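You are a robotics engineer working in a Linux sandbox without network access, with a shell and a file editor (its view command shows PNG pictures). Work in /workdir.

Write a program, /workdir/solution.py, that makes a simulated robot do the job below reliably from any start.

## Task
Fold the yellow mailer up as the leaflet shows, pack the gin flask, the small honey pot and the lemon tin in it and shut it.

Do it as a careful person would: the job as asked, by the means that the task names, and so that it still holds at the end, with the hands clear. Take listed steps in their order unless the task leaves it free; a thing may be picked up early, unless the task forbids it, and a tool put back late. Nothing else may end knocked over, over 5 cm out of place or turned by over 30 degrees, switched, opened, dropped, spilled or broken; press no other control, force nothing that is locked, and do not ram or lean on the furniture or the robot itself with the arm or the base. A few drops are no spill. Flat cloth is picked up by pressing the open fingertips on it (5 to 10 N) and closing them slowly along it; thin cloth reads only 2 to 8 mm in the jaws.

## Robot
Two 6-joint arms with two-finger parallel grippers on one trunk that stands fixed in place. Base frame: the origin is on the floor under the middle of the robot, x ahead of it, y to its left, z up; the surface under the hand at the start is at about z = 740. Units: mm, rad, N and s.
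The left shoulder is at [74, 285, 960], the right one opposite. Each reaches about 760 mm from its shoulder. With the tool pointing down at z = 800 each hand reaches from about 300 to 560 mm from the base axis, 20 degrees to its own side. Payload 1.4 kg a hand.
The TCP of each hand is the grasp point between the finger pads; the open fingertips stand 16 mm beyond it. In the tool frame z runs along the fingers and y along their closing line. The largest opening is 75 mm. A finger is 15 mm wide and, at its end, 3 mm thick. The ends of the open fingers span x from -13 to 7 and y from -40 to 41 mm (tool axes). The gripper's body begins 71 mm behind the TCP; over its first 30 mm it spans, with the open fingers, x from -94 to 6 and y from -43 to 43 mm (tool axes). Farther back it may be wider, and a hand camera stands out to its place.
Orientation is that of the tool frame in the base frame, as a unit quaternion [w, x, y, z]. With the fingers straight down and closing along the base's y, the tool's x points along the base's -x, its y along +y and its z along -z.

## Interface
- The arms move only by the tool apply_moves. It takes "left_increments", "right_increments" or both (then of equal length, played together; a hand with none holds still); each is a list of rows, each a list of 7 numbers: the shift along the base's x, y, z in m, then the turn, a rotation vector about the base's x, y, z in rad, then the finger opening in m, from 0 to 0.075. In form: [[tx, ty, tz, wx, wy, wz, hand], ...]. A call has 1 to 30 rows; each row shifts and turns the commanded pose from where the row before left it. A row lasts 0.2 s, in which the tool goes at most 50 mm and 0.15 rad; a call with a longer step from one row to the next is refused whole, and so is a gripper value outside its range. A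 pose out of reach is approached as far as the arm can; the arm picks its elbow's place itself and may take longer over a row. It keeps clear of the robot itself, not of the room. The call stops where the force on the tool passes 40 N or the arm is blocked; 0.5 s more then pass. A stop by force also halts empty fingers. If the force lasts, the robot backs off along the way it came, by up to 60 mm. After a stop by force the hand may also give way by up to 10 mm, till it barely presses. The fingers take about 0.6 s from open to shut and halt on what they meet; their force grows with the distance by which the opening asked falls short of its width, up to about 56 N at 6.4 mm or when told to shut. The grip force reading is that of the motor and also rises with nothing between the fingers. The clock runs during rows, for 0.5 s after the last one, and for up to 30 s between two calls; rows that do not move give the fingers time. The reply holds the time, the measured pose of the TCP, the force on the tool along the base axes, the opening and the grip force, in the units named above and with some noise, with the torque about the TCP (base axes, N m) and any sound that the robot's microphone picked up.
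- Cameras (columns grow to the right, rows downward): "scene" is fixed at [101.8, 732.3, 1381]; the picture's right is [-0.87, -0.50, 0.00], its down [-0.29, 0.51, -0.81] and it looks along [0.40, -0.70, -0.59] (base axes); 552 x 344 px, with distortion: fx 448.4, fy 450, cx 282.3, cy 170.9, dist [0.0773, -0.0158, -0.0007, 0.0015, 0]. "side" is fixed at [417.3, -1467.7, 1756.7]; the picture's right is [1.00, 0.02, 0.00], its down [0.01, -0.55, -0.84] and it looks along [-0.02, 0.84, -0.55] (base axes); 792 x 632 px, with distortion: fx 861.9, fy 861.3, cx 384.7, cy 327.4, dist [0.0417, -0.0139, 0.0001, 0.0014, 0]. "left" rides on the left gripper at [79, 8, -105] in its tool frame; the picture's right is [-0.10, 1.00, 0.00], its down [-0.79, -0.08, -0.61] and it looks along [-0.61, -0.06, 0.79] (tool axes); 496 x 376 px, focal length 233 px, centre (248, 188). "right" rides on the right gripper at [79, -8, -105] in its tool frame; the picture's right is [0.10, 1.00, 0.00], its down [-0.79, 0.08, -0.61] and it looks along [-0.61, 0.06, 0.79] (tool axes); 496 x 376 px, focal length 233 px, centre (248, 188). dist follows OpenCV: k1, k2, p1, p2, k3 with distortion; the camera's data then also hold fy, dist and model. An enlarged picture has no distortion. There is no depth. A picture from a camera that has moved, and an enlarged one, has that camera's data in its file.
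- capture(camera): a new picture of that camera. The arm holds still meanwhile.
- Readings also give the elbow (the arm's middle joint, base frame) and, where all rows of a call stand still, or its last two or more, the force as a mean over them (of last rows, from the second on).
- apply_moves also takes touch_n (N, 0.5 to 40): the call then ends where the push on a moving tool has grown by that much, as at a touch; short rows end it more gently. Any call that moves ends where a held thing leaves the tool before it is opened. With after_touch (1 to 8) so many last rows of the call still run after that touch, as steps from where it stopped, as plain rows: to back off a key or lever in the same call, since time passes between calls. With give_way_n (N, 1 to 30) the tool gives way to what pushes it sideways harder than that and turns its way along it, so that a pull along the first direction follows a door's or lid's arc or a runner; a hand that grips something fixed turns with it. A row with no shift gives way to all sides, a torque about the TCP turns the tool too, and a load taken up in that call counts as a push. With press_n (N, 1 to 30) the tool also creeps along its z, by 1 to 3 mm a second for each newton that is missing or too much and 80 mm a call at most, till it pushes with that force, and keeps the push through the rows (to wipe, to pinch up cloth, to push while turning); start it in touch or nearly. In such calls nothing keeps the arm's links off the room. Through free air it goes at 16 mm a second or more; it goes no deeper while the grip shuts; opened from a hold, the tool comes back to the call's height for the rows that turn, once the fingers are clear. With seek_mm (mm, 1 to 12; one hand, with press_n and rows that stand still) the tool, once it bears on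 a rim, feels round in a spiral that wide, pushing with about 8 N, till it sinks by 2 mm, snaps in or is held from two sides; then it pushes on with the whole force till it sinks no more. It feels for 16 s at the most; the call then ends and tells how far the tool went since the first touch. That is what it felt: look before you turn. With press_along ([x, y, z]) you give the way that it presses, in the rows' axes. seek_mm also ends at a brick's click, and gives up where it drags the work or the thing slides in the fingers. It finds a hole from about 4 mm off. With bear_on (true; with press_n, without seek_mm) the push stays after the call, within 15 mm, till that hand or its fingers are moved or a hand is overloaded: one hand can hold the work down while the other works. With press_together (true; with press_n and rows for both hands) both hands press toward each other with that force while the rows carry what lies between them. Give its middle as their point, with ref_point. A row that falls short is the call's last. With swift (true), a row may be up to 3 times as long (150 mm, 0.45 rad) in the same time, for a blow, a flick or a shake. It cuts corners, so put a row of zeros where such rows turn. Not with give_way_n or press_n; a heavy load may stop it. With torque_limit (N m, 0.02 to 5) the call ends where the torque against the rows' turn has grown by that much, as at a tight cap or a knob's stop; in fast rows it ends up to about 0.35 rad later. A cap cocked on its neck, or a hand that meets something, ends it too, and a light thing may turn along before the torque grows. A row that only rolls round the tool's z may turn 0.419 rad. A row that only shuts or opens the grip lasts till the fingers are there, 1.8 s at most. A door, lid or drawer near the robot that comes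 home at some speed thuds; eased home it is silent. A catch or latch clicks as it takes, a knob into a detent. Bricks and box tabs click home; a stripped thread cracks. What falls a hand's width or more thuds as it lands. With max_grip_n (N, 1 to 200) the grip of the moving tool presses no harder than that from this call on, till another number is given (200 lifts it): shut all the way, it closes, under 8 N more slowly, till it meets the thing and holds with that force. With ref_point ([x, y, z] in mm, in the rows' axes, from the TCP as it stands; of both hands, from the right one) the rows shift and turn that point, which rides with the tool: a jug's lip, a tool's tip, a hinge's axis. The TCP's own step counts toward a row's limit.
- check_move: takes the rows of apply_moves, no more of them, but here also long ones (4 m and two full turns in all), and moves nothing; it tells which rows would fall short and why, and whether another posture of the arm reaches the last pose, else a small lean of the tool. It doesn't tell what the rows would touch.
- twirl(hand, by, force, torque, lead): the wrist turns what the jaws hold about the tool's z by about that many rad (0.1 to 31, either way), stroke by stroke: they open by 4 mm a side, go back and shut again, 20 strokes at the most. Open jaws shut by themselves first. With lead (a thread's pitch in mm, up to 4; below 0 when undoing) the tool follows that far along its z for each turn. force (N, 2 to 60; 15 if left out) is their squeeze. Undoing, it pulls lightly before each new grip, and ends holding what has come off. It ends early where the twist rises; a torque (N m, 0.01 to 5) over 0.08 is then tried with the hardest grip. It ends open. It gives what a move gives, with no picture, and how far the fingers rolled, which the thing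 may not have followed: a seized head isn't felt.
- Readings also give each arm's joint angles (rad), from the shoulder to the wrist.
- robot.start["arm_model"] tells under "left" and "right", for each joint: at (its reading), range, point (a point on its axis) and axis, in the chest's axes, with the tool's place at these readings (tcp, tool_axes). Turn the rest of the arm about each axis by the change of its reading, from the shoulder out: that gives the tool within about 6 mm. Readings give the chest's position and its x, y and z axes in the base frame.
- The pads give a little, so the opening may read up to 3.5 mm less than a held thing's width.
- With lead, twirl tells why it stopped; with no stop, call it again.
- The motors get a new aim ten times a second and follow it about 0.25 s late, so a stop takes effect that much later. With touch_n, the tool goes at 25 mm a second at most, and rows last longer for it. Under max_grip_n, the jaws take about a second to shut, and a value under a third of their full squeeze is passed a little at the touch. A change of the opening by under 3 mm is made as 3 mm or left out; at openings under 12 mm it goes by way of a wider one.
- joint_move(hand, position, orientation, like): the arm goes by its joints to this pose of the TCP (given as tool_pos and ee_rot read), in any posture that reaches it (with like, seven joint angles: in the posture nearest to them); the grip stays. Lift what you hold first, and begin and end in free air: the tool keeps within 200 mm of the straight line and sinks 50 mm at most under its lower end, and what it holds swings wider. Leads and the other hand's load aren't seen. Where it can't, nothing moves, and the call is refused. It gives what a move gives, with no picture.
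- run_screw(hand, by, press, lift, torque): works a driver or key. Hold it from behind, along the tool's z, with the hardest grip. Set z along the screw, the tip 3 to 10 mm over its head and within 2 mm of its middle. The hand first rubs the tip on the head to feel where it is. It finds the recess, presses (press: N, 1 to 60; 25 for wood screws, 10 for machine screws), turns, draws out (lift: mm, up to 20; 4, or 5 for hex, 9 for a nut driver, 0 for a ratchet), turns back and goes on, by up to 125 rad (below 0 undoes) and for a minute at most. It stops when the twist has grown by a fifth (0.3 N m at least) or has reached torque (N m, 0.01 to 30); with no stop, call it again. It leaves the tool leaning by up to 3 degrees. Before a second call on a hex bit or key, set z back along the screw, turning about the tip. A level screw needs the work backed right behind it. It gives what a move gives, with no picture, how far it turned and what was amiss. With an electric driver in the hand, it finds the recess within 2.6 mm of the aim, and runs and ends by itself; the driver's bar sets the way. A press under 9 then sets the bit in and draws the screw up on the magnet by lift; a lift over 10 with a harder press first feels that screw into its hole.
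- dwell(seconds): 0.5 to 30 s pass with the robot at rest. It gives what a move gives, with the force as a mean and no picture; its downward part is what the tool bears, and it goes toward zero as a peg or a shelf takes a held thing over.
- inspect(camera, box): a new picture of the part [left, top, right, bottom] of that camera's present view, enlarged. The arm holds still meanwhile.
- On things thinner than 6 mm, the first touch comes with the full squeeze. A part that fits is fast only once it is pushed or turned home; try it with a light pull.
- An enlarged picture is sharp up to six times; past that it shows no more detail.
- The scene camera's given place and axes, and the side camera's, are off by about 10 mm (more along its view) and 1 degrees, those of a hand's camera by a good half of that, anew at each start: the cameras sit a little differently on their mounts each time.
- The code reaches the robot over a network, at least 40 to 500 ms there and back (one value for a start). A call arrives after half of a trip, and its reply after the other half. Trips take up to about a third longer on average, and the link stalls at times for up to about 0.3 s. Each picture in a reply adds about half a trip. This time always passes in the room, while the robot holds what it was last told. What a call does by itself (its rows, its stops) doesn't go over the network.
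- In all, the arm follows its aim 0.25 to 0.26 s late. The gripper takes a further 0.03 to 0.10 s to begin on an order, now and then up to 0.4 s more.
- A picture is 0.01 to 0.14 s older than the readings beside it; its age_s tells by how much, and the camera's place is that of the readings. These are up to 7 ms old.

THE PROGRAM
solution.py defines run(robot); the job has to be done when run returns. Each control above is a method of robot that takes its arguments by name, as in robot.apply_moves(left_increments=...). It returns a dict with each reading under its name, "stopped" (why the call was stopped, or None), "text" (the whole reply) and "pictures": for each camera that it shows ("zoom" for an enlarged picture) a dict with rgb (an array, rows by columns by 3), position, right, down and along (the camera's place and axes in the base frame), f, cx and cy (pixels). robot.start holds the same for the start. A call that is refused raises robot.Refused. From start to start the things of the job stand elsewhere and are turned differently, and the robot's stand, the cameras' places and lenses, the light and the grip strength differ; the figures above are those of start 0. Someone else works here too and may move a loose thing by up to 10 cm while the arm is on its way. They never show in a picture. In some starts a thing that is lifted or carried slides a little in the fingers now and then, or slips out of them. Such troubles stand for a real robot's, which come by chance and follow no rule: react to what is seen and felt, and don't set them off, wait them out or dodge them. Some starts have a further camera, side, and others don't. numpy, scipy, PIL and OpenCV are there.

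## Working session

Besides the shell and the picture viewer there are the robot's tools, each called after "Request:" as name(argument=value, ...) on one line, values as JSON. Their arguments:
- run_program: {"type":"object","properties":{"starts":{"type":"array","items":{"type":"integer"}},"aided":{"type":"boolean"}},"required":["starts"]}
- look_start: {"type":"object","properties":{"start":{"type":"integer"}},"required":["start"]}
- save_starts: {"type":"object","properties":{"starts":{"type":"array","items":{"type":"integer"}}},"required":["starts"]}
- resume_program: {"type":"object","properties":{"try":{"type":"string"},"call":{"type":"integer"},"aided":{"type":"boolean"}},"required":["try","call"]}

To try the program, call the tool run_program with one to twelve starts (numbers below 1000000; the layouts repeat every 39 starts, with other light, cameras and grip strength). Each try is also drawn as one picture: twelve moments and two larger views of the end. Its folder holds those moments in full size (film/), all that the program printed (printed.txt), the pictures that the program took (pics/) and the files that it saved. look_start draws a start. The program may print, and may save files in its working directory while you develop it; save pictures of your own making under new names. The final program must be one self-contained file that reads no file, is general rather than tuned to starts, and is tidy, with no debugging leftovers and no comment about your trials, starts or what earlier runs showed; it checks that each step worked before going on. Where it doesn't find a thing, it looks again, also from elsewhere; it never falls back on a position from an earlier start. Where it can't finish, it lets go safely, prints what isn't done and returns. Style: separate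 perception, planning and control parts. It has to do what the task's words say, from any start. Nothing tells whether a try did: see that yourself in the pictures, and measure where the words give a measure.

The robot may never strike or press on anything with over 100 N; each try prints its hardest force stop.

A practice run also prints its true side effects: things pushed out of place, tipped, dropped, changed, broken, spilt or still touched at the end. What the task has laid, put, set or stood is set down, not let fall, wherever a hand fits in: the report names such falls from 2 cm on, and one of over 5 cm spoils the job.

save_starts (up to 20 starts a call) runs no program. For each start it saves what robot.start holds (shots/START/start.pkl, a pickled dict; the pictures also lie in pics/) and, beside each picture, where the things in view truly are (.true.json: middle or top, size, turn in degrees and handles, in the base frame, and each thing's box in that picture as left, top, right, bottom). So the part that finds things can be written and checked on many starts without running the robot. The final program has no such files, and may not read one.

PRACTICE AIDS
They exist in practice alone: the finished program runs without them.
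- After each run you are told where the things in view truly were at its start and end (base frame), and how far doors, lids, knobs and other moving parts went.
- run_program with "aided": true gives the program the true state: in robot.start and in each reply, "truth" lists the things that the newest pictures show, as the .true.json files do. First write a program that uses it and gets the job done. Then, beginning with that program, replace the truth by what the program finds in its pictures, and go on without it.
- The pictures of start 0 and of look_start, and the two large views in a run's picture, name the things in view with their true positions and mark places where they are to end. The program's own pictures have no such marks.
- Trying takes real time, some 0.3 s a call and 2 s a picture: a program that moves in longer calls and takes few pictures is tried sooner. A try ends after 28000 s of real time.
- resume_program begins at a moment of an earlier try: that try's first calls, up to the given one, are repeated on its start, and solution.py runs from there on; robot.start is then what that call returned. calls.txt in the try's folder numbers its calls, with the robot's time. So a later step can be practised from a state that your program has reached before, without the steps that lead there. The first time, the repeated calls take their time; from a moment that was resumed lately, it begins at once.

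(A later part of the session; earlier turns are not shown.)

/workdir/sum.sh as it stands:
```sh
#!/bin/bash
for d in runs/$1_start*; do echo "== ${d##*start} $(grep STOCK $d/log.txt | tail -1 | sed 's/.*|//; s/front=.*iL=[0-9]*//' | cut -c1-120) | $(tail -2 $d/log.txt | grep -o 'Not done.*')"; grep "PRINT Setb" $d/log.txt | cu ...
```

Request:
run_program(starts=[181,159,193,191,160,171,189,162], aided=true)

```text
start 181: the program ran to its end; ended at 1685 s after 745 calls; force stops 2, the hardest at 40 N; side effects: none; picture: runs/145_start181/film.png
truly, at the start (base frame, mm): yellow mailer middle [331.0, -172.0, 741.0], turned -89.0 degrees; gin flask middle [286.0, 160.0, 751.0], turned 114.0 degrees; yellow mailer inside top [335.0, -172.0, 743.0], turned -89.0 degrees; small honey pot middle [444.0, -496.0, 756.0], turned 71.0 degrees; lemon tin middle [279.0, -503.0, 749.0], turned -50.0 degrees; yellow mailer right front ear middle [251.0, -287.0, 741.0], turned to -0.0 degrees (shut 90.0, open 0.0); yellow mailer left front ear middle [249.0, -60.0, 741.0], turned to -0.0 degrees (shut 90.0, open 0.0); yellow mailer left wall top middle [330.0, -18.0, 741.0], turned to 0.0 degrees (shut 90.0, open 0.0); yellow mailer right wall top middle [333.0, -327.0, 741.0], turned to 0.0 degrees (shut 90.0, open 0.0); yellow mailer left inner wall middle [330.0, 14.0, 741.0], turned to 0.0 degrees (shut 90.0, open 0.0); yellow mailer right outer wall middle [333.0, -295.0, 741.0], turned to -0.0 degrees (shut 90.0, open 0.0); yellow mailer left outer wall middle [330.0, -50.0, 741.0], turned to -0.0 degrees (shut 90.0, open 0.0); yellow mailer right inner wall middle [333.0, -359.0, 741.0], turned to 0.0 degrees (shut 90.0, open 0.0);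 yellow mailer front wall middle [249.0, -173.0, 741.0], turned to 0.0 degrees (shut 90.0, open 0.0); yellow mailer right back ear middle [414.0, -285.0, 741.0], turned to 0.0 degrees (shut 90.0, open 0.0); yellow mailer left back ear middle [412.0, -58.0, 741.0], turned to 0.0 degrees (shut 90.0, open 0.0)
truly, at the end (base frame, mm): yellow mailer middle [402.0, -56.0, 741.0], turned -100.0 degrees; gin flask middle [419.0, -81.0, 754.0], turned -8.0 degrees; yellow mailer inside top [406.0, -57.0, 743.0], turned -100.0 degrees; small honey pot middle [367.0, -92.0, 759.0], turned 49.0 degrees; lemon tin middle [386.0, -11.0, 752.0], turned -72.0 degrees; yellow mailer right wall top middle [386.0, -145.0, 800.0], turned to 81.8 degrees (shut 90.0, open 0.0); yellow mailer left wall top middle [418.0, 33.0, 800.0], turned to 80.4 degrees (shut 90.0, open 0.0); yellow mailer right front ear middle [355.0, -139.0, 769.0], turned to 89.5 degrees (shut 90.0, open 0.0); yellow mailer right outer wall middle [385.0, -148.0, 771.0], turned to 89.6 degrees (shut 90.0, open 0.0); yellow mailer right lid wing middle [388.0, -136.0, 776.0], turned to 91.7 degrees (shut 90.0, open 0.0); yellow mailer right inner wall middle [386.0, -141.0, 772.0], turned to 97.4 degrees (shut 90.0, open 0.0); yellow mailer left front ear middle [387.0, 38.0, 769.0], turned to 89.5 degrees (shut 90.0, open 0.0); yellow mailer left lid wing middle [417.0, 23.0, 776.0], turned to 92.8 degrees (shut 90.0, open 0.0); yellow mailer left outer wall middle [418.0, 36.0, 771.0], turned to 89.6 degrees (shut 90.0, open 0.0); yellow mailer left inner wall middle [417.0, 29.0, 772.0], turned to 98.8 degrees (shut 90.0, open 0.0); yellow mailer left back ear middle [447.0, 27.0, 769.0], turned to 89.5 degrees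 (shut 90.0, open 0.0)
truly, parts that move: yellow mailer right front ear turns from 90 (shut) to 0 (open) degrees: -0 at the start, -0 to 172 on the way, 89.5 at the end; yellow mailer left front ear turns from 90 (shut) to 0 (open) degrees: -0 at the start, -0 to 172 on the way, 89.5 at the end; yellow mailer left wall top turns from 90 (shut) to 0 (open) degrees: 0 at the start, 0 to 98.7 on the way, 80.4 at the end; yellow mailer right wall top turns from 90 (shut) to 0 (open) degrees: 0 at the start, 0 to 99.5 on the way, 81.8 at the end; yellow mailer left inner wall turns from 90 (shut) to 0 (open) degrees: 0 at the start, 0 to 112.5 on the way, 98.8 at the end; yellow mailer right outer wall turns from 90 (shut) to 0 (open) degrees: -0 at the start, -0.1 to 90.5 on the way, 89.6 at the end; yellow mailer left outer wall turns from 90 (shut) to 0 (open) degrees: -0 at the start, -0 to 90.6 on the way, 89.6 at the end; yellow mailer right inner wall turns from 90 (shut) to 0 (open) degrees: 0 at the start, 0 to 110.6 on the way, 97.4 at the end

start 159: the program ran to its end; ended at 1492 s after 652 calls; force stops 0; side effects: none; picture: runs/145_start159/film.png
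truly, at the start (base frame, mm): yellow mailer middle [313.0, -54.0, 741.0], turned -86.0 degrees; gin flask middle [350.0, 309.0, 751.0], turned -67.0 degrees; yellow mailer inside top [317.0, -54.0, 743.0], turned -86.0 degrees; small honey pot middle [252.0, -378.0, 756.0], turned 10.0 degrees; lemon tin middle [386.0, -423.0, 749.0], turned 128.0 degrees; yellow mailer right inner wall middle [325.0, -241.0, 741.0], turned to 0.0 degrees (shut 90.0, open 0.0); yellow mailer left outer wall middle [305.0, 68.0, 741.0], turned to -0.0 degrees (shut 90.0, open 0.0); yellow mailer right wall top middle [323.0, -209.0, 741.0], turned to 0.0 degrees (shut 90.0, open 0.0); yellow mailer left front ear middle [224.0, 54.0, 741.0], turned to -0.0 degrees (shut 90.0, open 0.0); yellow mailer left wall top middle [303.0, 100.0, 741.0], turned to 0.0 degrees (shut 90.0, open 0.0); yellow mailer right outer wall middle [321.0, -177.0, 741.0], turned to -0.0 degrees (shut 90.0, open 0.0); yellow mailer left inner wall middle [301.0, 132.0, 741.0], turned to 0.0 degrees (shut 90.0, open 0.0); yellow mailer right front ear middle [239.0, -173.0, 741.0], turned to -0.0 degrees (shut 90.0, open 0.0); yellow mailer front wall middle [230.0, -60.0, 741.0], turned to 0.0 degrees (shut 90.0, open 0.0); yellow mailer left back ear middle [387.0, 64.0, 741.0], turned to 0.0 degrees (shut 90.0, open 0.0); yellow mailer right back ear middle [402.0, -162.0, 741.0], turned to 0.0 degrees (shut 90.0, open 0.0)
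truly, at the end (base frame, mm): yellow mailer middle [409.0, -5.0, 741.0], turned -89.0 degrees; gin flask middle [433.0, 7.0, 754.0], turned -178.0 degrees; small honey pot middle [385.0, 26.0, 759.0], turned -30.0 degrees; lemon tin middle [387.0, -50.0, 752.0], turned 114.0 degrees; yellow mailer left wall top middle [408.0, 85.0, 800.0], turned to 80.9 degrees (shut 90.0, open 0.0); yellow mailer right wall top middle [410.0, -95.0, 800.0], turned to 80.2 degrees (shut 90.0, open 0.0); yellow mailer left lid wing middle [409.0, 76.0, 776.0], turned to 93.2 degrees (shut 90.0, open 0.0); yellow mailer left outer wall middle [408.0, 89.0, 771.0], turned to 89.6 degrees (shut 90.0, open 0.0); yellow mailer left inner wall middle [408.0, 81.0, 772.0], turned to 98.3 degrees (shut 90.0, open 0.0); yellow mailer right lid wing middle [411.0, -86.0, 776.0], turned to 92.7 degrees (shut 90.0, open 0.0); yellow mailer right outer wall middle [410.0, -98.0, 771.0], turned to 89.6 degrees (shut 90.0, open 0.0); yellow mailer right inner wall middle [410.0, -91.0, 772.0], turned to 99.0 degrees (shut 90.0, open 0.0); yellow mailer left back ear middle [438.0, 85.0, 769.0], turned to 89.5 degrees (shut 90.0, open 0.0); yellow mailer right back ear middle [440.0, -95.0, 769.0], turned to 89.5 degrees (shut 90.0, open 0.0); yellow mailer lid middle [409.0, -5.0, 797.0], turned to 91.3 degrees (shut 90.0, open 0.0); yellow mailer front wall middle [355.0, -6.0, 770.0], turned to 89.2 degrees (shut 90.0, open 0.0)
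truly, parts that move: yellow mailer right inner wall turns from 90 (shut) to 0 (open) degrees: 0 at the start, 0 to 111.8 on the way, 99 at the end; yellow mailer left outer wall turns from 90 (shut) to 0 (open) degrees: -0 at the start, -0.2 to 90.5 on the way, 89.6 at the end; yellow mailer right wall top turns from 90 (shut) to 0 (open) degrees: 0 at the start, 0 to 99 on the way, 80.2 at the end; yellow mailer left front ear turns from 90 (shut) to 0 (open) degrees: -0 at the start, -0 to 172 on the way, 89.5 at the end; yellow mailer left wall top turns from 90 (shut) to 0 (open) degrees: 0 at the start, 0 to 98.6 on the way, 80.9 at the end; yellow mailer right outer wall turns from 90 (shut) to 0 (open) degrees: -0 at the start, -0.1 to 90.5 on the way, 89.6 at the end; yellow mailer left inner wall turns from 90 (shut) to 0 (open) degrees: 0 at the start, 0 to 111 on the way, 98.3 at the end; yellow mailer right front ear turns from 90 (shut) to 0 (open) degrees: -0 at the start, -0 to 172 on the way, 89.5 at the end

start 193: the program ran to its end; ended at 1655 s after 695 calls; force stops 0; side effects: none; picture: runs/145_start193/film.png
truly, at the start (base frame, mm): yellow mailer middle [403.0, -63.0, 741.0], turned -93.0 degrees; gin flask middle [329.0, 352.0, 751.0], turned -78.0 degrees; yellow mailer inside top [407.0, -63.0, 743.0], turned -93.0 degrees; small honey pot middle [385.0, -358.0, 756.0], turned -152.0 degrees; lemon tin middle [490.0, -364.0, 749.0], turned 41.0 degrees; yellow mailer left front ear middle [329.0, 56.0, 741.0], turned to -0.0 degrees (shut 90.0, open 0.0); yellow mailer front wall middle [321.0, -58.0, 741.0], turned to 0.0 degrees (shut 90.0, open 0.0); yellow mailer left outer wall middle [411.0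, 60.0, 741.0], turned to -0.0 degrees (shut 90.0, open 0.0); yellow mailer left wall top middle [412.0, 92.0, 741.0], turned to 0.0 degrees (shut 90.0, open 0.0); yellow mailer left inner wall middle [414.0, 124.0, 741.0], turned to 0.0 degrees (shut 90.0, open 0.0); yellow mailer left back ear middle [492.0, 46.0, 741.0], turned to 0.0 degrees (shut 90.0, open 0.0); yellow mailer right front ear middle [315.0, -171.0, 741.0], turned to -0.0 degrees (shut 90.0, open 0.0); yellow mailer back wall middle [486.0, -67.0, 741.0], turned to -0.0 degrees (shut 90.0, open 0.0); yellow mailer right outer wall middle [396.0, -185.0, 741.0], turned to -0.0 degrees (shut 90.0, open 0.0); yellow mailer right wall top middle [394.0, -217.0, 741.0], turned to 0.0 degrees (shut 90.0, open 0.0); yellow mailer left lid wing middle [574.0, 31.0, 741.0], turned to 0.0 degrees (shut 90.0, open 0.0)
truly, at the end (base frame, mm): yellow mailer middle [413.0, 2.0, 741.0], turned -88.0 degrees; gin flask middle [436.0, 18.0, 754.0], turned -178.0 degrees; yellow mailer inside top [417.0, 2.0, 743.0], turned -88.0 degrees; small honey pot middle [386.0, 36.0, 759.0], turned -168.0 degrees; lemon tin middle [393.0, -46.0, 752.0], turned 28.0 degrees; yellow mailer right wall top middle [416.0, -88.0, 800.0], turned to 80.5 degrees (shut 90.0, open 0.0); yellow mailer left wall top middle [409.0, 92.0, 800.0], turned to 80.3 degrees (shut 90.0, open 0.0); yellow mailer right front ear middle [386.0, -89.0, 769.0], turned to 89.5 degrees (shut 90.0, open 0.0); yellow mailer left front ear middle [378.0, 91.0, 769.0], turned to 89.5 degrees (shut 90.0, open 0.0); yellow mailer right lid wing middle [416.0, -79.0, 776.0], turned to 91.7 degrees (shut 90.0, open 0.0); yellow mailer right outer wall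 middle [416.0, -91.0, 771.0], turned to 89.6 degrees (shut 90.0, open 0.0); yellow mailer left outer wall middle [409.0, 96.0, 771.0], turned to 89.6 degrees (shut 90.0, open 0.0); yellow mailer left lid wing middle [410.0, 83.0, 776.0], turned to 94.3 degrees (shut 90.0, open 0.0); yellow mailer right inner wall middle [416.0, -84.0, 772.0], turned to 98.7 degrees (shut 90.0, open 0.0); yellow mailer left inner wall middle [409.0, 89.0, 772.0], turned to 98.8 degrees (shut 90.0, open 0.0); yellow mailer left back ear middle [439.0, 94.0, 769.0], turned to 89.5 degrees (shut 90.0, open 0.0)
truly, parts that move: yellow mailer left front ear turns from 90 (shut) to 0 (open) degrees: -0 at the start, -0 to 172 on the way, 89.5 at the end; yellow mailer front wall turns from 90 (shut) to 0 (open) degrees: 0 at the start, 0 to 92.4 on the way, 89.1 at the end; yellow mailer left outer wall turns from 90 (shut) to 0 (open) degrees: -0 at the start, -0 to 90.6 on the way, 89.6 at the end; yellow mailer left wall top turns from 90 (shut) to 0 (open) degrees: 0 at the start, -0.8 to 99 on the way, 80.3 at the end; yellow mailer left inner wall turns from 90 (shut) to 0 (open) degrees: 0 at the start, -0.8 to 112.4 on the way, 98.8 at the end; yellow mailer left back ear turns from 90 (shut) to 0 (open) degrees: 0 at the start, 0 to 172 on the way, 89.5 at the end; yellow mailer right front ear turns from 90 (shut) to 0 (open) degrees: -0 at the start, -0 to 172 on the way, 89.5 at the end; yellow mailer back wall turns from 90 (shut) to 0 (open) degrees: -0 at the start, -0 to 91.3 on the way, 91.3 at the end

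start 191: the program ran to its end; ended at 1904 s after 832 calls; force stops 0; side effects: none; picture: runs/145_start191/film.png
truly, at the start (base frame, mm): yellow mailer middle [234.0, -167.0, 742.0], turned -88.0 degrees; gin flask middle [378.0, 203.0, 751.0], turned -49.0 degrees; yellow mailer inside top [238.0, -167.0, 743.0], turned -88.0 degrees; small honey pot middle [451.0, -296.0, 757.0], turned 111.0 degrees; lemon tin middle [462.0, -382.0, 749.0], turned -125.0 degrees; yellow mailer left inner wall middle [228.0, 20.0, 742.0], turned to -0.0 degrees (shut 90.0, open 0.0); yellow mailer left wall top middle [229.0, -12.0, 742.0], turned to -0.0 degrees (shut 90.0, open 0.0); yellow mailer left back ear middle [312.0, -50.0, 742.0], turned to 0.0 degrees (shut 90.0, open 0.0); yellow mailer left outer wall middle [230.0, -44.0, 742.0], turned to -0.0 degrees (shut 90.0, open 0.0); yellow mailer right back ear middle [320.0, -277.0, 742.0], turned to -0.0 degrees (shut 90.0, open 0.0); yellow mailer right lid wing middle [403.0, -264.0, 742.0], turned to -0.0 degrees (shut 90.0, open 0.0); yellow mailer right inner wall middle [241.0, -353.0, 742.0], turned to -0.0 degrees (shut 90.0, open 0.0); yellow mailer right wall top middle [240.0, -321.0, 742.0], turned to -0.0 degrees (shut 90.0, open 0.0); yellow mailer left lid wing middle [396.0, -58.0, 742.0], turned to 0.0 degrees (shut 90.0, open 0.0); yellow mailer right outer wall middle [239.0, -289.0, 742.0], turned to -0.0 degrees (shut 90.0, open 0.0); yellow mailer left front ear middle [149.0, -56.0, 741.0], turned to 0.0 degrees (shut 90.0, open 0.0)
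truly, at the end (base frame, mm): yellow mailer middle [401.0, -21.0, 741.0], turned -88.0 degrees; gin flask middle [422.0, -9.0, 754.0], turned -177.0 degrees; yellow mailer inside top [405.0, -21.0, 743.0], turned -88.0 degrees; small honey pot middle [374.0, 13.0, 759.0], turned 104.0 degrees; lemon tin middle [377.0, -71.0, 752.0], turned -134.0 degrees; yellow mailer left lid wing middle [440.0, 62.0, 856.0], turned to 91.4 degrees (shut 90.0, open 0.0); yellow mailer right lid wing middle [447.0, -100.0, 856.0], turned to 91.8 degrees (shut 90.0, open 0.0); yellow mailer left wall top middle [397.0, 69.0, 800.0], turned to 80.3 degrees (shut 90.0, open 0.0); yellow mailer right wall top middle [405.0, -111.0, 800.0], turned to 83.0 degrees (shut 90.0, open 0.0); yellow mailer tuck flap middle [464.0, -18.0, 926.0], turned to 32.8 degrees (shut 90.0, open 0.0); yellow mailer left front ear middle [367.0, 68.0, 769.0], turned to 89.5 degrees (shut 90.0, open 0.0); yellow mailer right front ear middle [374.0, -112.0, 769.0], turned to 89.7 degrees (shut 90.0, open 0.0); yellow mailer left outer wall middle [397.0, 72.0, 771.0], turned to 89.6 degrees (shut 90.0, open 0.0); yellow mailer left inner wall middle [397.0, 65.0, 772.0], turned to 98.9 degrees (shut 90.0, open 0.0); yellow mailer right outer wall middle [405.0, -114.0, 771.0], turned to 89.6 degrees (shut 90.0, open 0.0); yellow mailer right inner wall middle [405.0, -107.0, 772.0], turned to 96.2 degrees (shut 90.0, open 0.0)
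truly, parts that move: yellow mailer left inner wall turns from 90 (shut) to 0 (open) degrees: -0 at the start, -0 to 112.5 on the way, 98.9 at the end; yellow mailer left wall top turns from 90 (shut) to 0 (open) degrees: -0 at the start, -0 to 99.2 on the way, 80.3 at the end; yellow mailer left back ear turns from 90 (shut) to 0 (open) degrees: 0 at the start, 0 to 172 on the way, 89.5 at the end; yellow mailer left outer wall turns from 90 (shut) to 0 (open) degrees: -0 at the start, -0.1 to 90.5 on the way, 89.6 at the end; yellow mailer right back ear turns from 90 (shut) to 0 (open) degrees: -0 at the start, -0 to 172 on the way, 89.6 at the end; yellow mailer right lid wing turns from 90 (shut) to 0 (open) degrees: -0 at the start, -1.5 to 172 on the way, 91.8 at the end; yellow mailer right inner wall turns from 90 (shut) to 0 (open) degrees: -0 at the start, -0 to 100.9 on the way, 96.2 at the end; yellow mailer right wall top turns from 90 (shut) to 0 (open) degrees: -0 at the start, -0 to 99 on the way, 83 at the end

start 160: the program ran to its end; ended at 1544 s after 625 calls; force stops 0; side effects: none; picture: runs/145_start160/film.png
truly, at the start (base frame, mm): yellow mailer middle [461.0, -142.0, 741.0], turned -77.0 degrees; gin flask middle [354.0, 108.0, 751.0], turned -19.0 degrees; yellow mailer inside top [465.0, -141.0, 743.0], turned -77.0 degrees; small honey pot middle [589.0, -407.0, 756.0], turned 69.0 degrees; lemon tin middle [344.0, -404.0, 749.0], turned -134.0 degrees; yellow mailer left front ear middle [355.0, -50.0, 741.0], turned to -0.0 degrees (shut 90.0, open 0.0); yellow mailer left inner wall middle [418.0, 40.0, 741.0], turned to 0.0 degrees (shut 90.0, open 0.0); yellow mailer left wall top middle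 [425.0, 9.0, 741.0], turned to 0.0 degrees (shut 90.0, open 0.0); yellow mailer left outer wall middle [432.0, -22.0, 741.0], turned to -0.0 degrees (shut 90.0, open 0.0); yellow mailer front wall middle [380.0, -161.0, 741.0], turned to 0.0 degrees (shut 90.0, open 0.0); yellow mailer left back ear middle [514.0, -12.0, 741.0], turned to 0.0 degrees (shut 90.0, open 0.0); yellow mailer right front ear middle [407.0, -271.0, 741.0], turned to -0.0 degrees (shut 90.0, open 0.0); yellow mailer back wall middle [542.0, -122.0, 741.0], turned to -0.0 degrees (shut 90.0, open 0.0); yellow mailer right outer wall middle [489.0, -261.0, 741.0], turned to -0.0 degrees (shut 90.0, open 0.0); yellow mailer right wall top middle [496.0, -292.0, 741.0], turned to 0.0 degrees (shut 90.0, open 0.0); yellow mailer right inner wall middle [504.0, -323.0, 741.0], turned to 0.0 degrees (shut 90.0, open 0.0)
truly, at the end (base frame, mm): yellow mailer middle [408.0, 0.0, 741.0], turned -89.0 degrees; gin flask middle [430.0, 15.0, 754.0], turned 179.0 degrees; yellow mailer inside top [412.0, 0.0, 743.0], turned -89.0 degrees; small honey pot middle [382.0, 39.0, 759.0], turned 59.0 degrees; lemon tin middle [386.0, -45.0, 752.0], turned -149.0 degrees; yellow mailer left wall top middle [407.0, 91.0, 800.0], turned to 81.3 degrees (shut 90.0, open 0.0); yellow mailer right wall top middle [409.0, -90.0, 800.0], turned to 79.9 degrees (shut 90.0, open 0.0); yellow mailer left front ear middle [377.0, 90.0, 769.0], turned to 89.5 degrees (shut 90.0, open 0.0); yellow mailer right front ear middle [378.0, -90.0, 769.0], turned to 89.5 degrees (shut 90.0, open 0.0); yellow mailer left lid wing middle [408.0, 81.0, 776.0], turned to 92.7 degrees (shut 90.0, open 0.0); yellow mailer left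 outer wall middle [407.0, 94.0, 771.0], turned to 89.6 degrees (shut 90.0, open 0.0); yellow mailer right lid wing middle [410.0, -81.0, 776.0], turned to 92.1 degrees (shut 90.0, open 0.0); yellow mailer right outer wall middle [409.0, -93.0, 771.0], turned to 89.6 degrees (shut 90.0, open 0.0); yellow mailer left inner wall middle [407.0, 87.0, 772.0], turned to 97.9 degrees (shut 90.0, open 0.0); yellow mailer right inner wall middle [409.0, -86.0, 772.0], turned to 99.3 degrees (shut 90.0, open 0.0); yellow mailer left back ear middle [437.0, 91.0, 769.0], turned to 89.5 degrees (shut 90.0, open 0.0)
truly, parts that move: yellow mailer left front ear turns from 90 (shut) to 0 (open) degrees: -0 at the start, -0 to 172 on the way, 89.5 at the end; yellow mailer left inner wall turns from 90 (shut) to 0 (open) degrees: 0 at the start, 0 to 111.9 on the way, 97.9 at the end; yellow mailer left wall top turns from 90 (shut) to 0 (open) degrees: 0 at the start, 0 to 98.9 on the way, 81.3 at the end; yellow mailer left outer wall turns from 90 (shut) to 0 (open) degrees: -0 at the start, -0 to 90.6 on the way, 89.6 at the end; yellow mailer front wall turns from 90 (shut) to 0 (open) degrees: 0 at the start, -0.2 to 92.5 on the way, 89.2 at the end; yellow mailer left back ear turns from 90 (shut) to 0 (open) degrees: 0 at the start, 0 to 172 on the way, 89.5 at the end; yellow mailer right front ear turns from 90 (shut) to 0 (open) degrees: -0 at the start, -0 to 172 on the way, 89.5 at the end; yellow mailer back wall turns from 90 (shut) to 0 (open) degrees: -0 at the start, -0 to 91.3 on the way, 91.2 at the end

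start 171: the program ran to its end; ended at 1573 s after 701 calls; force stops 1, the hardest at 40 N; side effects: none; picture: runs/145_start171/film.png
truly, at the start (base frame, mm): yellow mailer middle [337.0, 66.0, 741.0], turned -115.0 degrees; gin flask middle [336.0, 398.0, 751.0], turned 106.0 degrees; yellow mailer inside top [341.0, 64.0, 743.0], turned -115.0 degrees; small honey pot middle [316.0, -317.0, 756.0], turned 111.0 degrees; lemon tin middle [388.0, -194.0, 749.0], turned 87.0 degrees; yellow mailer left outer wall middle [390.0, 176.0, 741.0], turned to -0.0 degrees (shut 90.0, open 0.0); yellow mailer left front ear middle [312.0, 203.0, 741.0], turned to -0.0 degrees (shut 90.0, open 0.0); yellow mailer left wall top middle [403.0, 205.0, 741.0], turned to 0.0 degrees (shut 90.0, open 0.0); yellow mailer left inner wall middle [417.0, 234.0, 741.0], turned to 0.0 degrees (shut 90.0, open 0.0); yellow mailer left back ear middle [459.0, 133.0, 741.0], turned to 0.0 degrees (shut 90.0, open 0.0); yellow mailer front wall middle [262.0, 101.0, 741.0], turned to 0.0 degrees (shut 90.0, open 0.0); yellow mailer right inner wall middle [257.0, -103.0, 741.0], turned to 0.0 degrees (shut 90.0, open 0.0); yellow mailer right wall top middle [271.0, -74.0, 741.0], turned to 0.0 degrees (shut 90.0, open 0.0); yellow mailer back wall middle [412.0, 30.0, 741.0], turned to -0.0 degrees (shut 90.0, open 0.0); yellow mailer right outer wall middle [284.0, -45.0, 741.0], turned to -0.0 degrees (shut 90.0, open 0.0); yellow mailer right front ear middle [215.0, -2.0, 741.0], turned to -0.0 degrees (shut 90.0, open 0.0)
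truly, at the end (base frame, mm): yellow mailer middle [412.0, 14.0, 741.0], turned -91.0 degrees; gin flask middle [434.0, -2.0, 754.0], turned -1.0 degrees; yellow mailer inside top [416.0, 14.0, 743.0], turned -91.0 degrees; small honey pot middle [386.0, -24.0, 759.0], turned 66.0 degrees; lemon tin middle [389.0, 56.0, 752.0], turned 75.0 degrees; yellow mailer left wall top middle [413.0, 104.0, 800.0], turned to 82.2 degrees (shut 90.0, open 0.0); yellow mailer right wall top middle [411.0, -76.0, 800.0], turned to 80.8 degrees (shut 90.0, open 0.0); yellow mailer left front ear middle [383.0, 105.0, 769.0], turned to 89.6 degrees (shut 90.0, open 0.0); yellow mailer right front ear middle [380.0, -75.0, 769.0], turned to 89.6 degrees (shut 90.0, open 0.0); yellow mailer left lid wing middle [414.0, 95.0, 776.0], turned to 92.4 degrees (shut 90.0, open 0.0); yellow mailer left outer wall middle [413.0, 108.0, 771.0], turned to 89.6 degrees (shut 90.0, open 0.0); yellow mailer right lid wing middle [412.0, -67.0, 776.0], turned to 92.2 degrees (shut 90.0, open 0.0); yellow mailer left inner wall middle [413.0, 101.0, 772.0], turned to 97.1 degrees (shut 90.0, open 0.0); yellow mailer right outer wall middle [411.0, -79.0, 771.0], turned to 89.6 degrees (shut 90.0, open 0.0); yellow mailer right inner wall middle [411.0, -72.0, 772.0], turned to 98.4 degrees (shut 90.0, open 0.0); yellow mailer left back ear middle [443.0, 104.0, 769.0], turned to 89.5 degrees (shut 90.0, open 0.0)
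truly, parts that move: yellow mailer left outer wall turns from 90 (shut) to 0 (open) degrees: -0 at the start, -0 to 90.5 on the way, 89.6 at the end; yellow mailer left front ear turns from 90 (shut) to 0 (open) degrees: -0 at the start, -0 to 172 on the way, 89.6 at the end; yellow mailer left wall top turns from 90 (shut) to 0 (open) degrees: 0 at the start, 0 to 98.6 on the way, 82.2 at the end; yellow mailer left inner wall turns from 90 (shut) to 0 (open) degrees: 0 at the start, -1.1 to 107.1 on the way, 97.1 at the end; yellow mailer left back ear turns from 90 (shut) to 0 (open) degrees: 0 at the start, 0 to 172 on the way, 89.5 at the end; yellow mailer front wall turns from 90 (shut) to 0 (open) degrees: 0 at the start, 0 to 92.5 on the way, 89.4 at the end; yellow mailer right inner wall turns from 90 (shut) to 0 (open) degrees: 0 at the start, 0 to 107.3 on the way, 98.4 at the end; yellow mailer right wall top turns from 90 (shut) to 0 (open) degrees: 0 at the start, 0 to 98.8 on the way, 80.8 at the end

start 189: the program ran to its end; ended at 1544 s after 698 calls; force stops 0; side effects: none; picture: runs/145_start189/film.png
truly, at the start (base frame, mm): yellow mailer middle [462.0, -87.0, 741.0], turned 148.0 degrees; gin flask middle [257.0, 235.0, 751.0], turned 114.0 degrees; yellow mailer inside top [460.0, -90.0, 743.0], turned 148.0 degrees; small honey pot middle [286.0, -316.0, 756.0], turned 137.0 degrees; lemon tin middle [291.0, -419.0, 749.0], turned 38.0 degrees; yellow mailer tuck flap middle [333.0, -291.0, 741.0], turned to -0.0 degrees (shut 90.0, open 0.0); yellow mailer lid middle [375.0, -226.0, 741.0], turned to -0.0 degrees (shut 90.0, open 0.0); yellow mailer left lid wing middle [462.0, -281.0, 741.0],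 turned to 0.0 degrees (shut 90.0, open 0.0); yellow mailer right lid wing middle [287.0, -171.0, 741.0], turned to 0.0 degrees (shut 90.0, open 0.0); yellow mailer back wall middle [418.0, -157.0, 741.0], turned to -0.0 degrees (shut 90.0, open 0.0); yellow mailer right inner wall middle [304.0, 13.0, 741.0], turned to 0.0 degrees (shut 90.0, open 0.0); yellow mailer right wall top middle [331.0, -4.0, 741.0], turned to 0.0 degrees (shut 90.0, open 0.0); yellow mailer right outer wall middle [359.0, -21.0, 741.0], turned to -0.0 degrees (shut 90.0, open 0.0); yellow mailer left back ear middle [515.0, -216.0, 741.0], turned to 0.0 degrees (shut 90.0, open 0.0); yellow mailer right back ear middle [323.0, -95.0, 741.0], turned to 0.0 degrees (shut 90.0, open 0.0); yellow mailer right front ear middle [410.0, 43.0, 741.0], turned to -0.0 degrees (shut 90.0, open 0.0)
truly, at the end (base frame, mm): yellow mailer middle [406.0, 9.0, 741.0], turned -87.0 degrees; gin flask middle [429.0, -9.0, 754.0], turned 2.0 degrees; small honey pot middle [380.0, -28.0, 759.0], turned 123.0 degrees; lemon tin middle [385.0, 56.0, 752.0], turned 24.0 degrees; yellow mailer left wall top middle [402.0, 99.0, 800.0], turned to 84.3 degrees (shut 90.0, open 0.0); yellow mailer right wall top middle [411.0, -81.0, 800.0], turned to 81.2 degrees (shut 90.0, open 0.0); yellow mailer left front ear middle [372.0, 98.0, 769.0], turned to 89.5 degrees (shut 90.0, open 0.0); yellow mailer left lid wing middle [403.0, 90.0, 776.0], turned to 91.9 degrees (shut 90.0, open 0.0); yellow mailer left outer wall middle [402.0, 102.0, 771.0], turned to 89.5 degrees (shut 90.0, open 0.0); yellow mailer left inner wall middle [402.0, 95.0, 772.0], turned to 95.0 degrees (shut 90.0, open 0.0); yellow mailer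 right lid wing middle [411.0, -72.0, 776.0], turned to 91.8 degrees (shut 90.0, open 0.0); yellow mailer right outer wall middle [411.0, -84.0, 771.0], turned to 89.6 degrees (shut 90.0, open 0.0); yellow mailer right inner wall middle [411.0, -77.0, 772.0], turned to 98.0 degrees (shut 90.0, open 0.0); yellow mailer left back ear middle [432.0, 100.0, 769.0], turned to 89.5 degrees (shut 90.0, open 0.0); yellow mailer right back ear middle [440.0, -80.0, 769.0], turned to 89.5 degrees (shut 90.0, open 0.0); yellow mailer lid middle [407.0, 9.0, 797.0], turned to 91.3 degrees (shut 90.0, open 0.0)
truly, parts that move: yellow mailer tuck flap turns from 90 (shut) to 0 (open) degrees: -0 at the start, -0 to 119.4 on the way, 88.3 at the end; yellow mailer lid turns from 90 (shut) to 0 (open) degrees: -0 at the start, -1.4 to 91.3 on the way, 91.3 at the end; yellow mailer left lid wing turns from 90 (shut) to 0 (open) degrees: 0 at the start, 0 to 172 on the way, 91.9 at the end; yellow mailer right lid wing turns from 90 (shut) to 0 (open) degrees: 0 at the start, 0 to 172 on the way, 91.8 at the end; yellow mailer back wall turns from 90 (shut) to 0 (open) degrees: -0 at the start, -0 to 91.3 on the way, 91.2 at the end; yellow mailer right inner wall turns from 90 (shut) to 0 (open) degrees: 0 at the start, 0 to 110.4 on the way, 98 at the end; yellow mailer right wall top turns from 90 (shut) to 0 (open) degrees: 0 at the start, 0 to 99.1 on the way, 81.2 at the end; yellow mailer right outer wall turns from 90 (shut) to 0 (open) degrees: -0 at the start, -0 to 90.5 on the way, 89.6 at the end

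start 162: the program ran to its end; ended at 1582 s after 737 calls; force stops 1, the hardest at 40 N; side effects: none; picture: runs/145_start162/film.png
truly, at the start (base frame, mm): yellow mailer middle [270.0, -53.0, 741.0], turned -105.0 degrees; gin flask middle [254.0, 336.0, 751.0], turned 137.0 degrees; yellow mailer inside top [274.0, -54.0, 743.0], turned -105.0 degrees; small honey pot middle [241.0, -408.0, 756.0], turned -35.0 degrees; lemon tin middle [372.0, -299.0, 749.0], turned -60.0 degrees; yellow mailer left outer wall middle [301.0, 65.0, 741.0], turned to -0.0 degrees (shut 90.0, open 0.0); yellow mailer left front ear middle [220.0, 78.0, 741.0], turned to -0.0 degrees (shut 90.0, open 0.0); yellow mailer left wall top middle [310.0, 97.0, 741.0], turned to 0.0 degrees (shut 90.0, open 0.0); yellow mailer left back ear middle [378.0, 36.0, 741.0], turned to 0.0 degrees (shut 90.0, open 0.0); yellow mailer front wall middle [190.0, -32.0, 741.0], turned to 0.0 degrees (shut 90.0, open 0.0); yellow mailer left inner wall middle [318.0, 127.0, 741.0], turned to 0.0 degrees (shut 90.0, open 0.0); yellow mailer back wall middle [350.0, -74.0, 741.0], turned to -0.0 degrees (shut 90.0, open 0.0); yellow mailer left lid wing middle [456.0, 4.0, 741.0], turned to 0.0 degrees (shut 90.0, open 0.0); yellow mailer lid middle [429.0, -95.0, 741.0], turned to -0.0 degrees (shut 90.0, open 0.0); yellow mailer right outer wall middle [238.0, -171.0, 741.0], turned to -0.0 degrees (shut 90.0, open 0.0); yellow mailer right back ear middle [319.0, -184.0, 741.0], turned to 0.0 degrees (shut 90.0, open 0.0)
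truly, at the end (base frame, mm): yellow mailer middle [411.0, -7.0, 741.0], turned -94.0 degrees; gin flask middle [431.0, -27.0, 754.0], turned -4.0 degrees; yellow mailer inside top [415.0, -7.0, 743.0], turned -94.0 degrees; small honey pot middle [380.0, -43.0, 759.0], turned -85.0 degrees; yellow mailer right wall top middle [406.0, -97.0, 800.0], turned to 81.2 degrees (shut 90.0, open 0.0); yellow mailer left wall top middle [417.0, 83.0, 800.0], turned to 82.0 degrees (shut 90.0, open 0.0); yellow mailer left front ear middle [387.0, 85.0, 769.0], turned to 89.5 degrees (shut 90.0, open 0.0); yellow mailer left lid wing middle [417.0, 74.0, 776.0], turned to 91.8 degrees (shut 90.0, open 0.0); yellow mailer right lid wing middle [407.0, -88.0, 776.0], turned to 92.3 degrees (shut 90.0, open 0.0); yellow mailer left outer wall middle [417.0, 86.0, 771.0], turned to 89.6 degrees (shut 90.0, open 0.0); yellow mailer right outer wall middle [405.0, -100.0, 771.0], turned to 89.6 degrees (shut 90.0, open 0.0); yellow mailer left inner wall middle [417.0, 79.0, 772.0], turned to 97.2 degrees (shut 90.0, open 0.0); yellow mailer right inner wall middle [406.0, -93.0, 772.0], turned to 98.0 degrees (shut 90.0, open 0.0); yellow mailer left back ear middle [447.0, 81.0, 769.0], turned to 89.5 degrees (shut 90.0, open 0.0); yellow mailer lid middle [412.0, -7.0, 797.0], turned to 91.3 degrees (shut 90.0, open 0.0); yellow mailer front wall middle [357.0, -4.0, 770.0], turned to 89.2 degrees (shut 90.0, open 0.0)
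truly, parts that move: yellow mailer left outer wall turns from 90 (shut) to 0 (open) degrees: -0 at the start, -0 to 90.4 on the way, 89.6 at the end; yellow mailer left front ear turns from 90 (shut) to 0 (open) degrees: -0 at the start, -0 to 172 on the way, 89.5 at the end; yellow mailer left wall top turns from 90 (shut) to 0 (open) degrees: 0 at the start, 0 to 98.9 on the way, 82 at the end; yellow mailer left back ear turns from 90 (shut) to 0 (open) degrees: 0 at the start, 0 to 172 on the way, 89.5 at the end; yellow mailer front wall turns from 90 (shut) to 0 (open) degrees: 0 at the start, 0 to 92.5 on the way, 89.2 at the end; yellow mailer left inner wall turns from 90 (shut) to 0 (open) degrees: 0 at the start, 0 to 109.2 on the way, 97.2 at the end; yellow mailer back wall turns from 90 (shut) to 0 (open) degrees: -0 at the start, -0 to 91.3 on the way, 91.3 at the end; yellow mailer left lid wing turns from 90 (shut) to 0 (open) degrees: 0 at the start, 0 to 172 on the way, 91.8 at the end
```

```bash
cd /workdir && ./sum.sh 145; for s in 181 159 193 191 160 171 189 162; do tail -3 runs/145_start$s/printed.txt | cut -c1-200; done
```

```text
== 159  lid=91 tuck=88 wR=93 wL=93 flask[-12.  24.  12.]y1 pot[-31. -24.  18.] tin[ 45. -23.  10.] | 
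== 160  lid=91 tuck=88 wR=92 wL=93 flask[-15.  22.  12.]y-2 pot[-39. -25.  18.] tin[ 45. -23.  10.] | 
      1 crease the ears and flaps: a move would meet the limit of reach of its left hand.
== 162  lid=91 tuck=88 wR=92 wL=92 flask[19. 21. 12.]y180 pot[ 38. -29.  18.] tin[-45. -20.  10.] | 
      1 lock the first side: the left hand has no room.
      1 crease the ears and flaps: the mailer is not as expected.
== 171  lid=92 tuck=88 wR=92 wL=92 flask[16. 22. 12.]y180 pot[ 38. -25.  18.] tin[-42. -24.  10.] | 
      1 crease the ears and flaps: the fingers missed the tin.
      1 shut the lid: stopped in row 1 (right hand): the force on the tool passed its limit at 40 N.
== 181  lid=92 tuck=88 wR=92 wL=93 flask[22. 21. 12.]y-178 pot[ 42. -28.  18.] tin[-42. -24.  10.] | 
      1 shut the lid: the right hand has no room.
== 189  lid=91 tuck=88 wR=92 wL=92 flask[19. 22. 12.]y179 pot[ 36. -28.  18.] tin[-48. -19.  10.] | 
== 191  lid=-11 tuck=33 wR=92 wL=91 flask[-11.  21.  12.]y1 pot[-35. -26.  18.] tin[ 49. -26.  10.] | 
      1 crease the first ear: the right hand has no room.
      2 shut the lid: the left hand has no room.
      1 shut the lid: the left hand cannot reach.
== 193  lid=91 tuck=88 wR=92 wL=94 flask[-15.  24.  12.]y-0 pot[-35. -26.  18.] tin[ 47. -22.  10.] | 
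```

```bash
cd /workdir && grep -n "PRINT\|^.\{0,20\}DO " runs/145_start191/log.txt | cut -c1-220 | tail -40; tail -5 runs/145_start191/log.txt | cut -c1-250; cat runs/145_start191/printed.txt | tail -5 | cut -c1-200
```

```text
2:42 DO park s=1 n=pot g=[15. 10.] t=[ 380. -425.] y=15.0 1.8s
3:PRINT Setback while trying to crease the first ear: the right hand has no room.
6:56 DO crease_ear s=1 e=1 f=1 w=1 p=0 b=[90 35 75] 1.8s
10:73 DO crease_ear s=1 e=1 f=1 w=1 p=0 b=[90 35 75] 1.6s
14:88 DO slide_by_ear s=1 e=1 f=1 w=1 p=10 p=[390. -75. -90.] 0.1s
18:105 DO crease_ear s=1 e=1 f=1 w=-1 p=0 0.1s
22:123 DO crease_ear s=-1 e=-1 f=1 w=-1 p=0 0.1s
26:140 DO crease_flap s=1 p=0 0.1s
30:155 DO crease_flap s=-1 p=0 0.1s
34:171 DO slide_by_ear s=1 e=1 f=1 w=-1 p=10 p=[350. -75. -90.] 0.1s
38:188 DO crease_ear s=-1 e=-1 f=1 w=1 p=15 0.1s
42:205 DO slide_by_ear s=1 e=1 f=1 w=-1 p=10 p=[390. -75. -90.] 0.2s
46:221 DO crease_front_wall s=1 s=[(-24, 28), (-16, 61), (-12, 94)] 0.2s
53:256 DO slide_by_ear s=-1 e=-1 f=1 w=1 p=10 p=[410. -75. -90.] 18.5s
57:272 DO park s=-1 n=flask g=[ 0 10] t=[355. 375.] y=0 0.3s
59:287 DO lock_first_side s=-1 s=[(44, 26), (48, 60), (52, 90)] g=[55 25] 0.3s
113:386 DO slide_by_side s=-1 e=-1 p=46 p=[410. -25. -90.] 0.2s
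117:403 DO lock_second_side s=1 0.1s
147:453 DO slide_by_side s=1 e=1 p=46 p=[395.   0. -45.] 0.1s
151:469 DO pack_flask s=-1 g=[ 0 10] 0.1s
154:494 DO make_room s=-1 p=10 0.0s
157:506 DO park s=1 n=pot g=[15. 40.] t=[ 380. -425.] y=15.0 0.0s
159:526 DO slide_by_side s=1 e=1 p=35 p=[ 395.    0. -120.] 0.1s
163:542 DO pack_round s=1 n=pot g=[15. 21.] 0.1s
166:571 DO pack_round s=1 n=tin g=[15. 26.] 0.1s
169:598 DO slide_by_side s=-1 e=-1 p=46 p=[402. -25. -90.] 0.1s
173:615 DO twist_wings  0.1s
177:634 DO twist_tuck s=1 0.1s
181:656 DO fold_wing s=1 0.1s
185:680 DO fold_wing s=-1 0.1s
189:703 DO slide_by_side s=1 e=1 p=46 p=[392.   0. -85.] 16.3s
193:720 DO shut_lid s=-1 s=42 t=7 0.4s
196:PRINT Setback while trying to shut the lid: the left hand has no room.
199:747 DO slide_by_side s=1 e=1 p=46 p=[392.   0. -85.] 15.8s
203:763 DO shut_lid s=-1 s=42 t=7 0.4s
206:PRINT Setback while trying to shut the lid: the left hand has no room.
209:791 DO slide_by_side s=1 e=1 p=46 p=[392.   0. -85.] 15.9s
213:807 DO shut_lid s=-1 s=42 t=7 0.3s
216:PRINT Setback while trying to shut the lid: the left hand cannot reach.
  818 v168 look pinch_wing r q0.54/193 d[ 3.  -0.9  1.8] tip[0. 0. 0.] err[-4.  -6.1  1.2] 
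PRINT Setback while trying to shut the lid: the left hand cannot reach.
   at ['shut_lid:2497', 'grip_tuck:2454', 'approach:1806', 'travel:1802'] front=90 back=90 lid=-11 tuck=33 feR=90 beR=90 oR=90 tR=83 iR=96 wR=92 feL=90 beL=90 oL=90 tL=80 iL=99 wL=91
 832 v170 STOCK q0.96 [395.  -4. -86.] err[-6.9 -2.1  0.5]  | lid=-11 tuck=33 wR=92 wL=91 flask[-11.  21.  12.]y1 pot[-35. -26.  18.] tin[ 49. -26.  10.]
END calls 832 cpu 107 clock None
```

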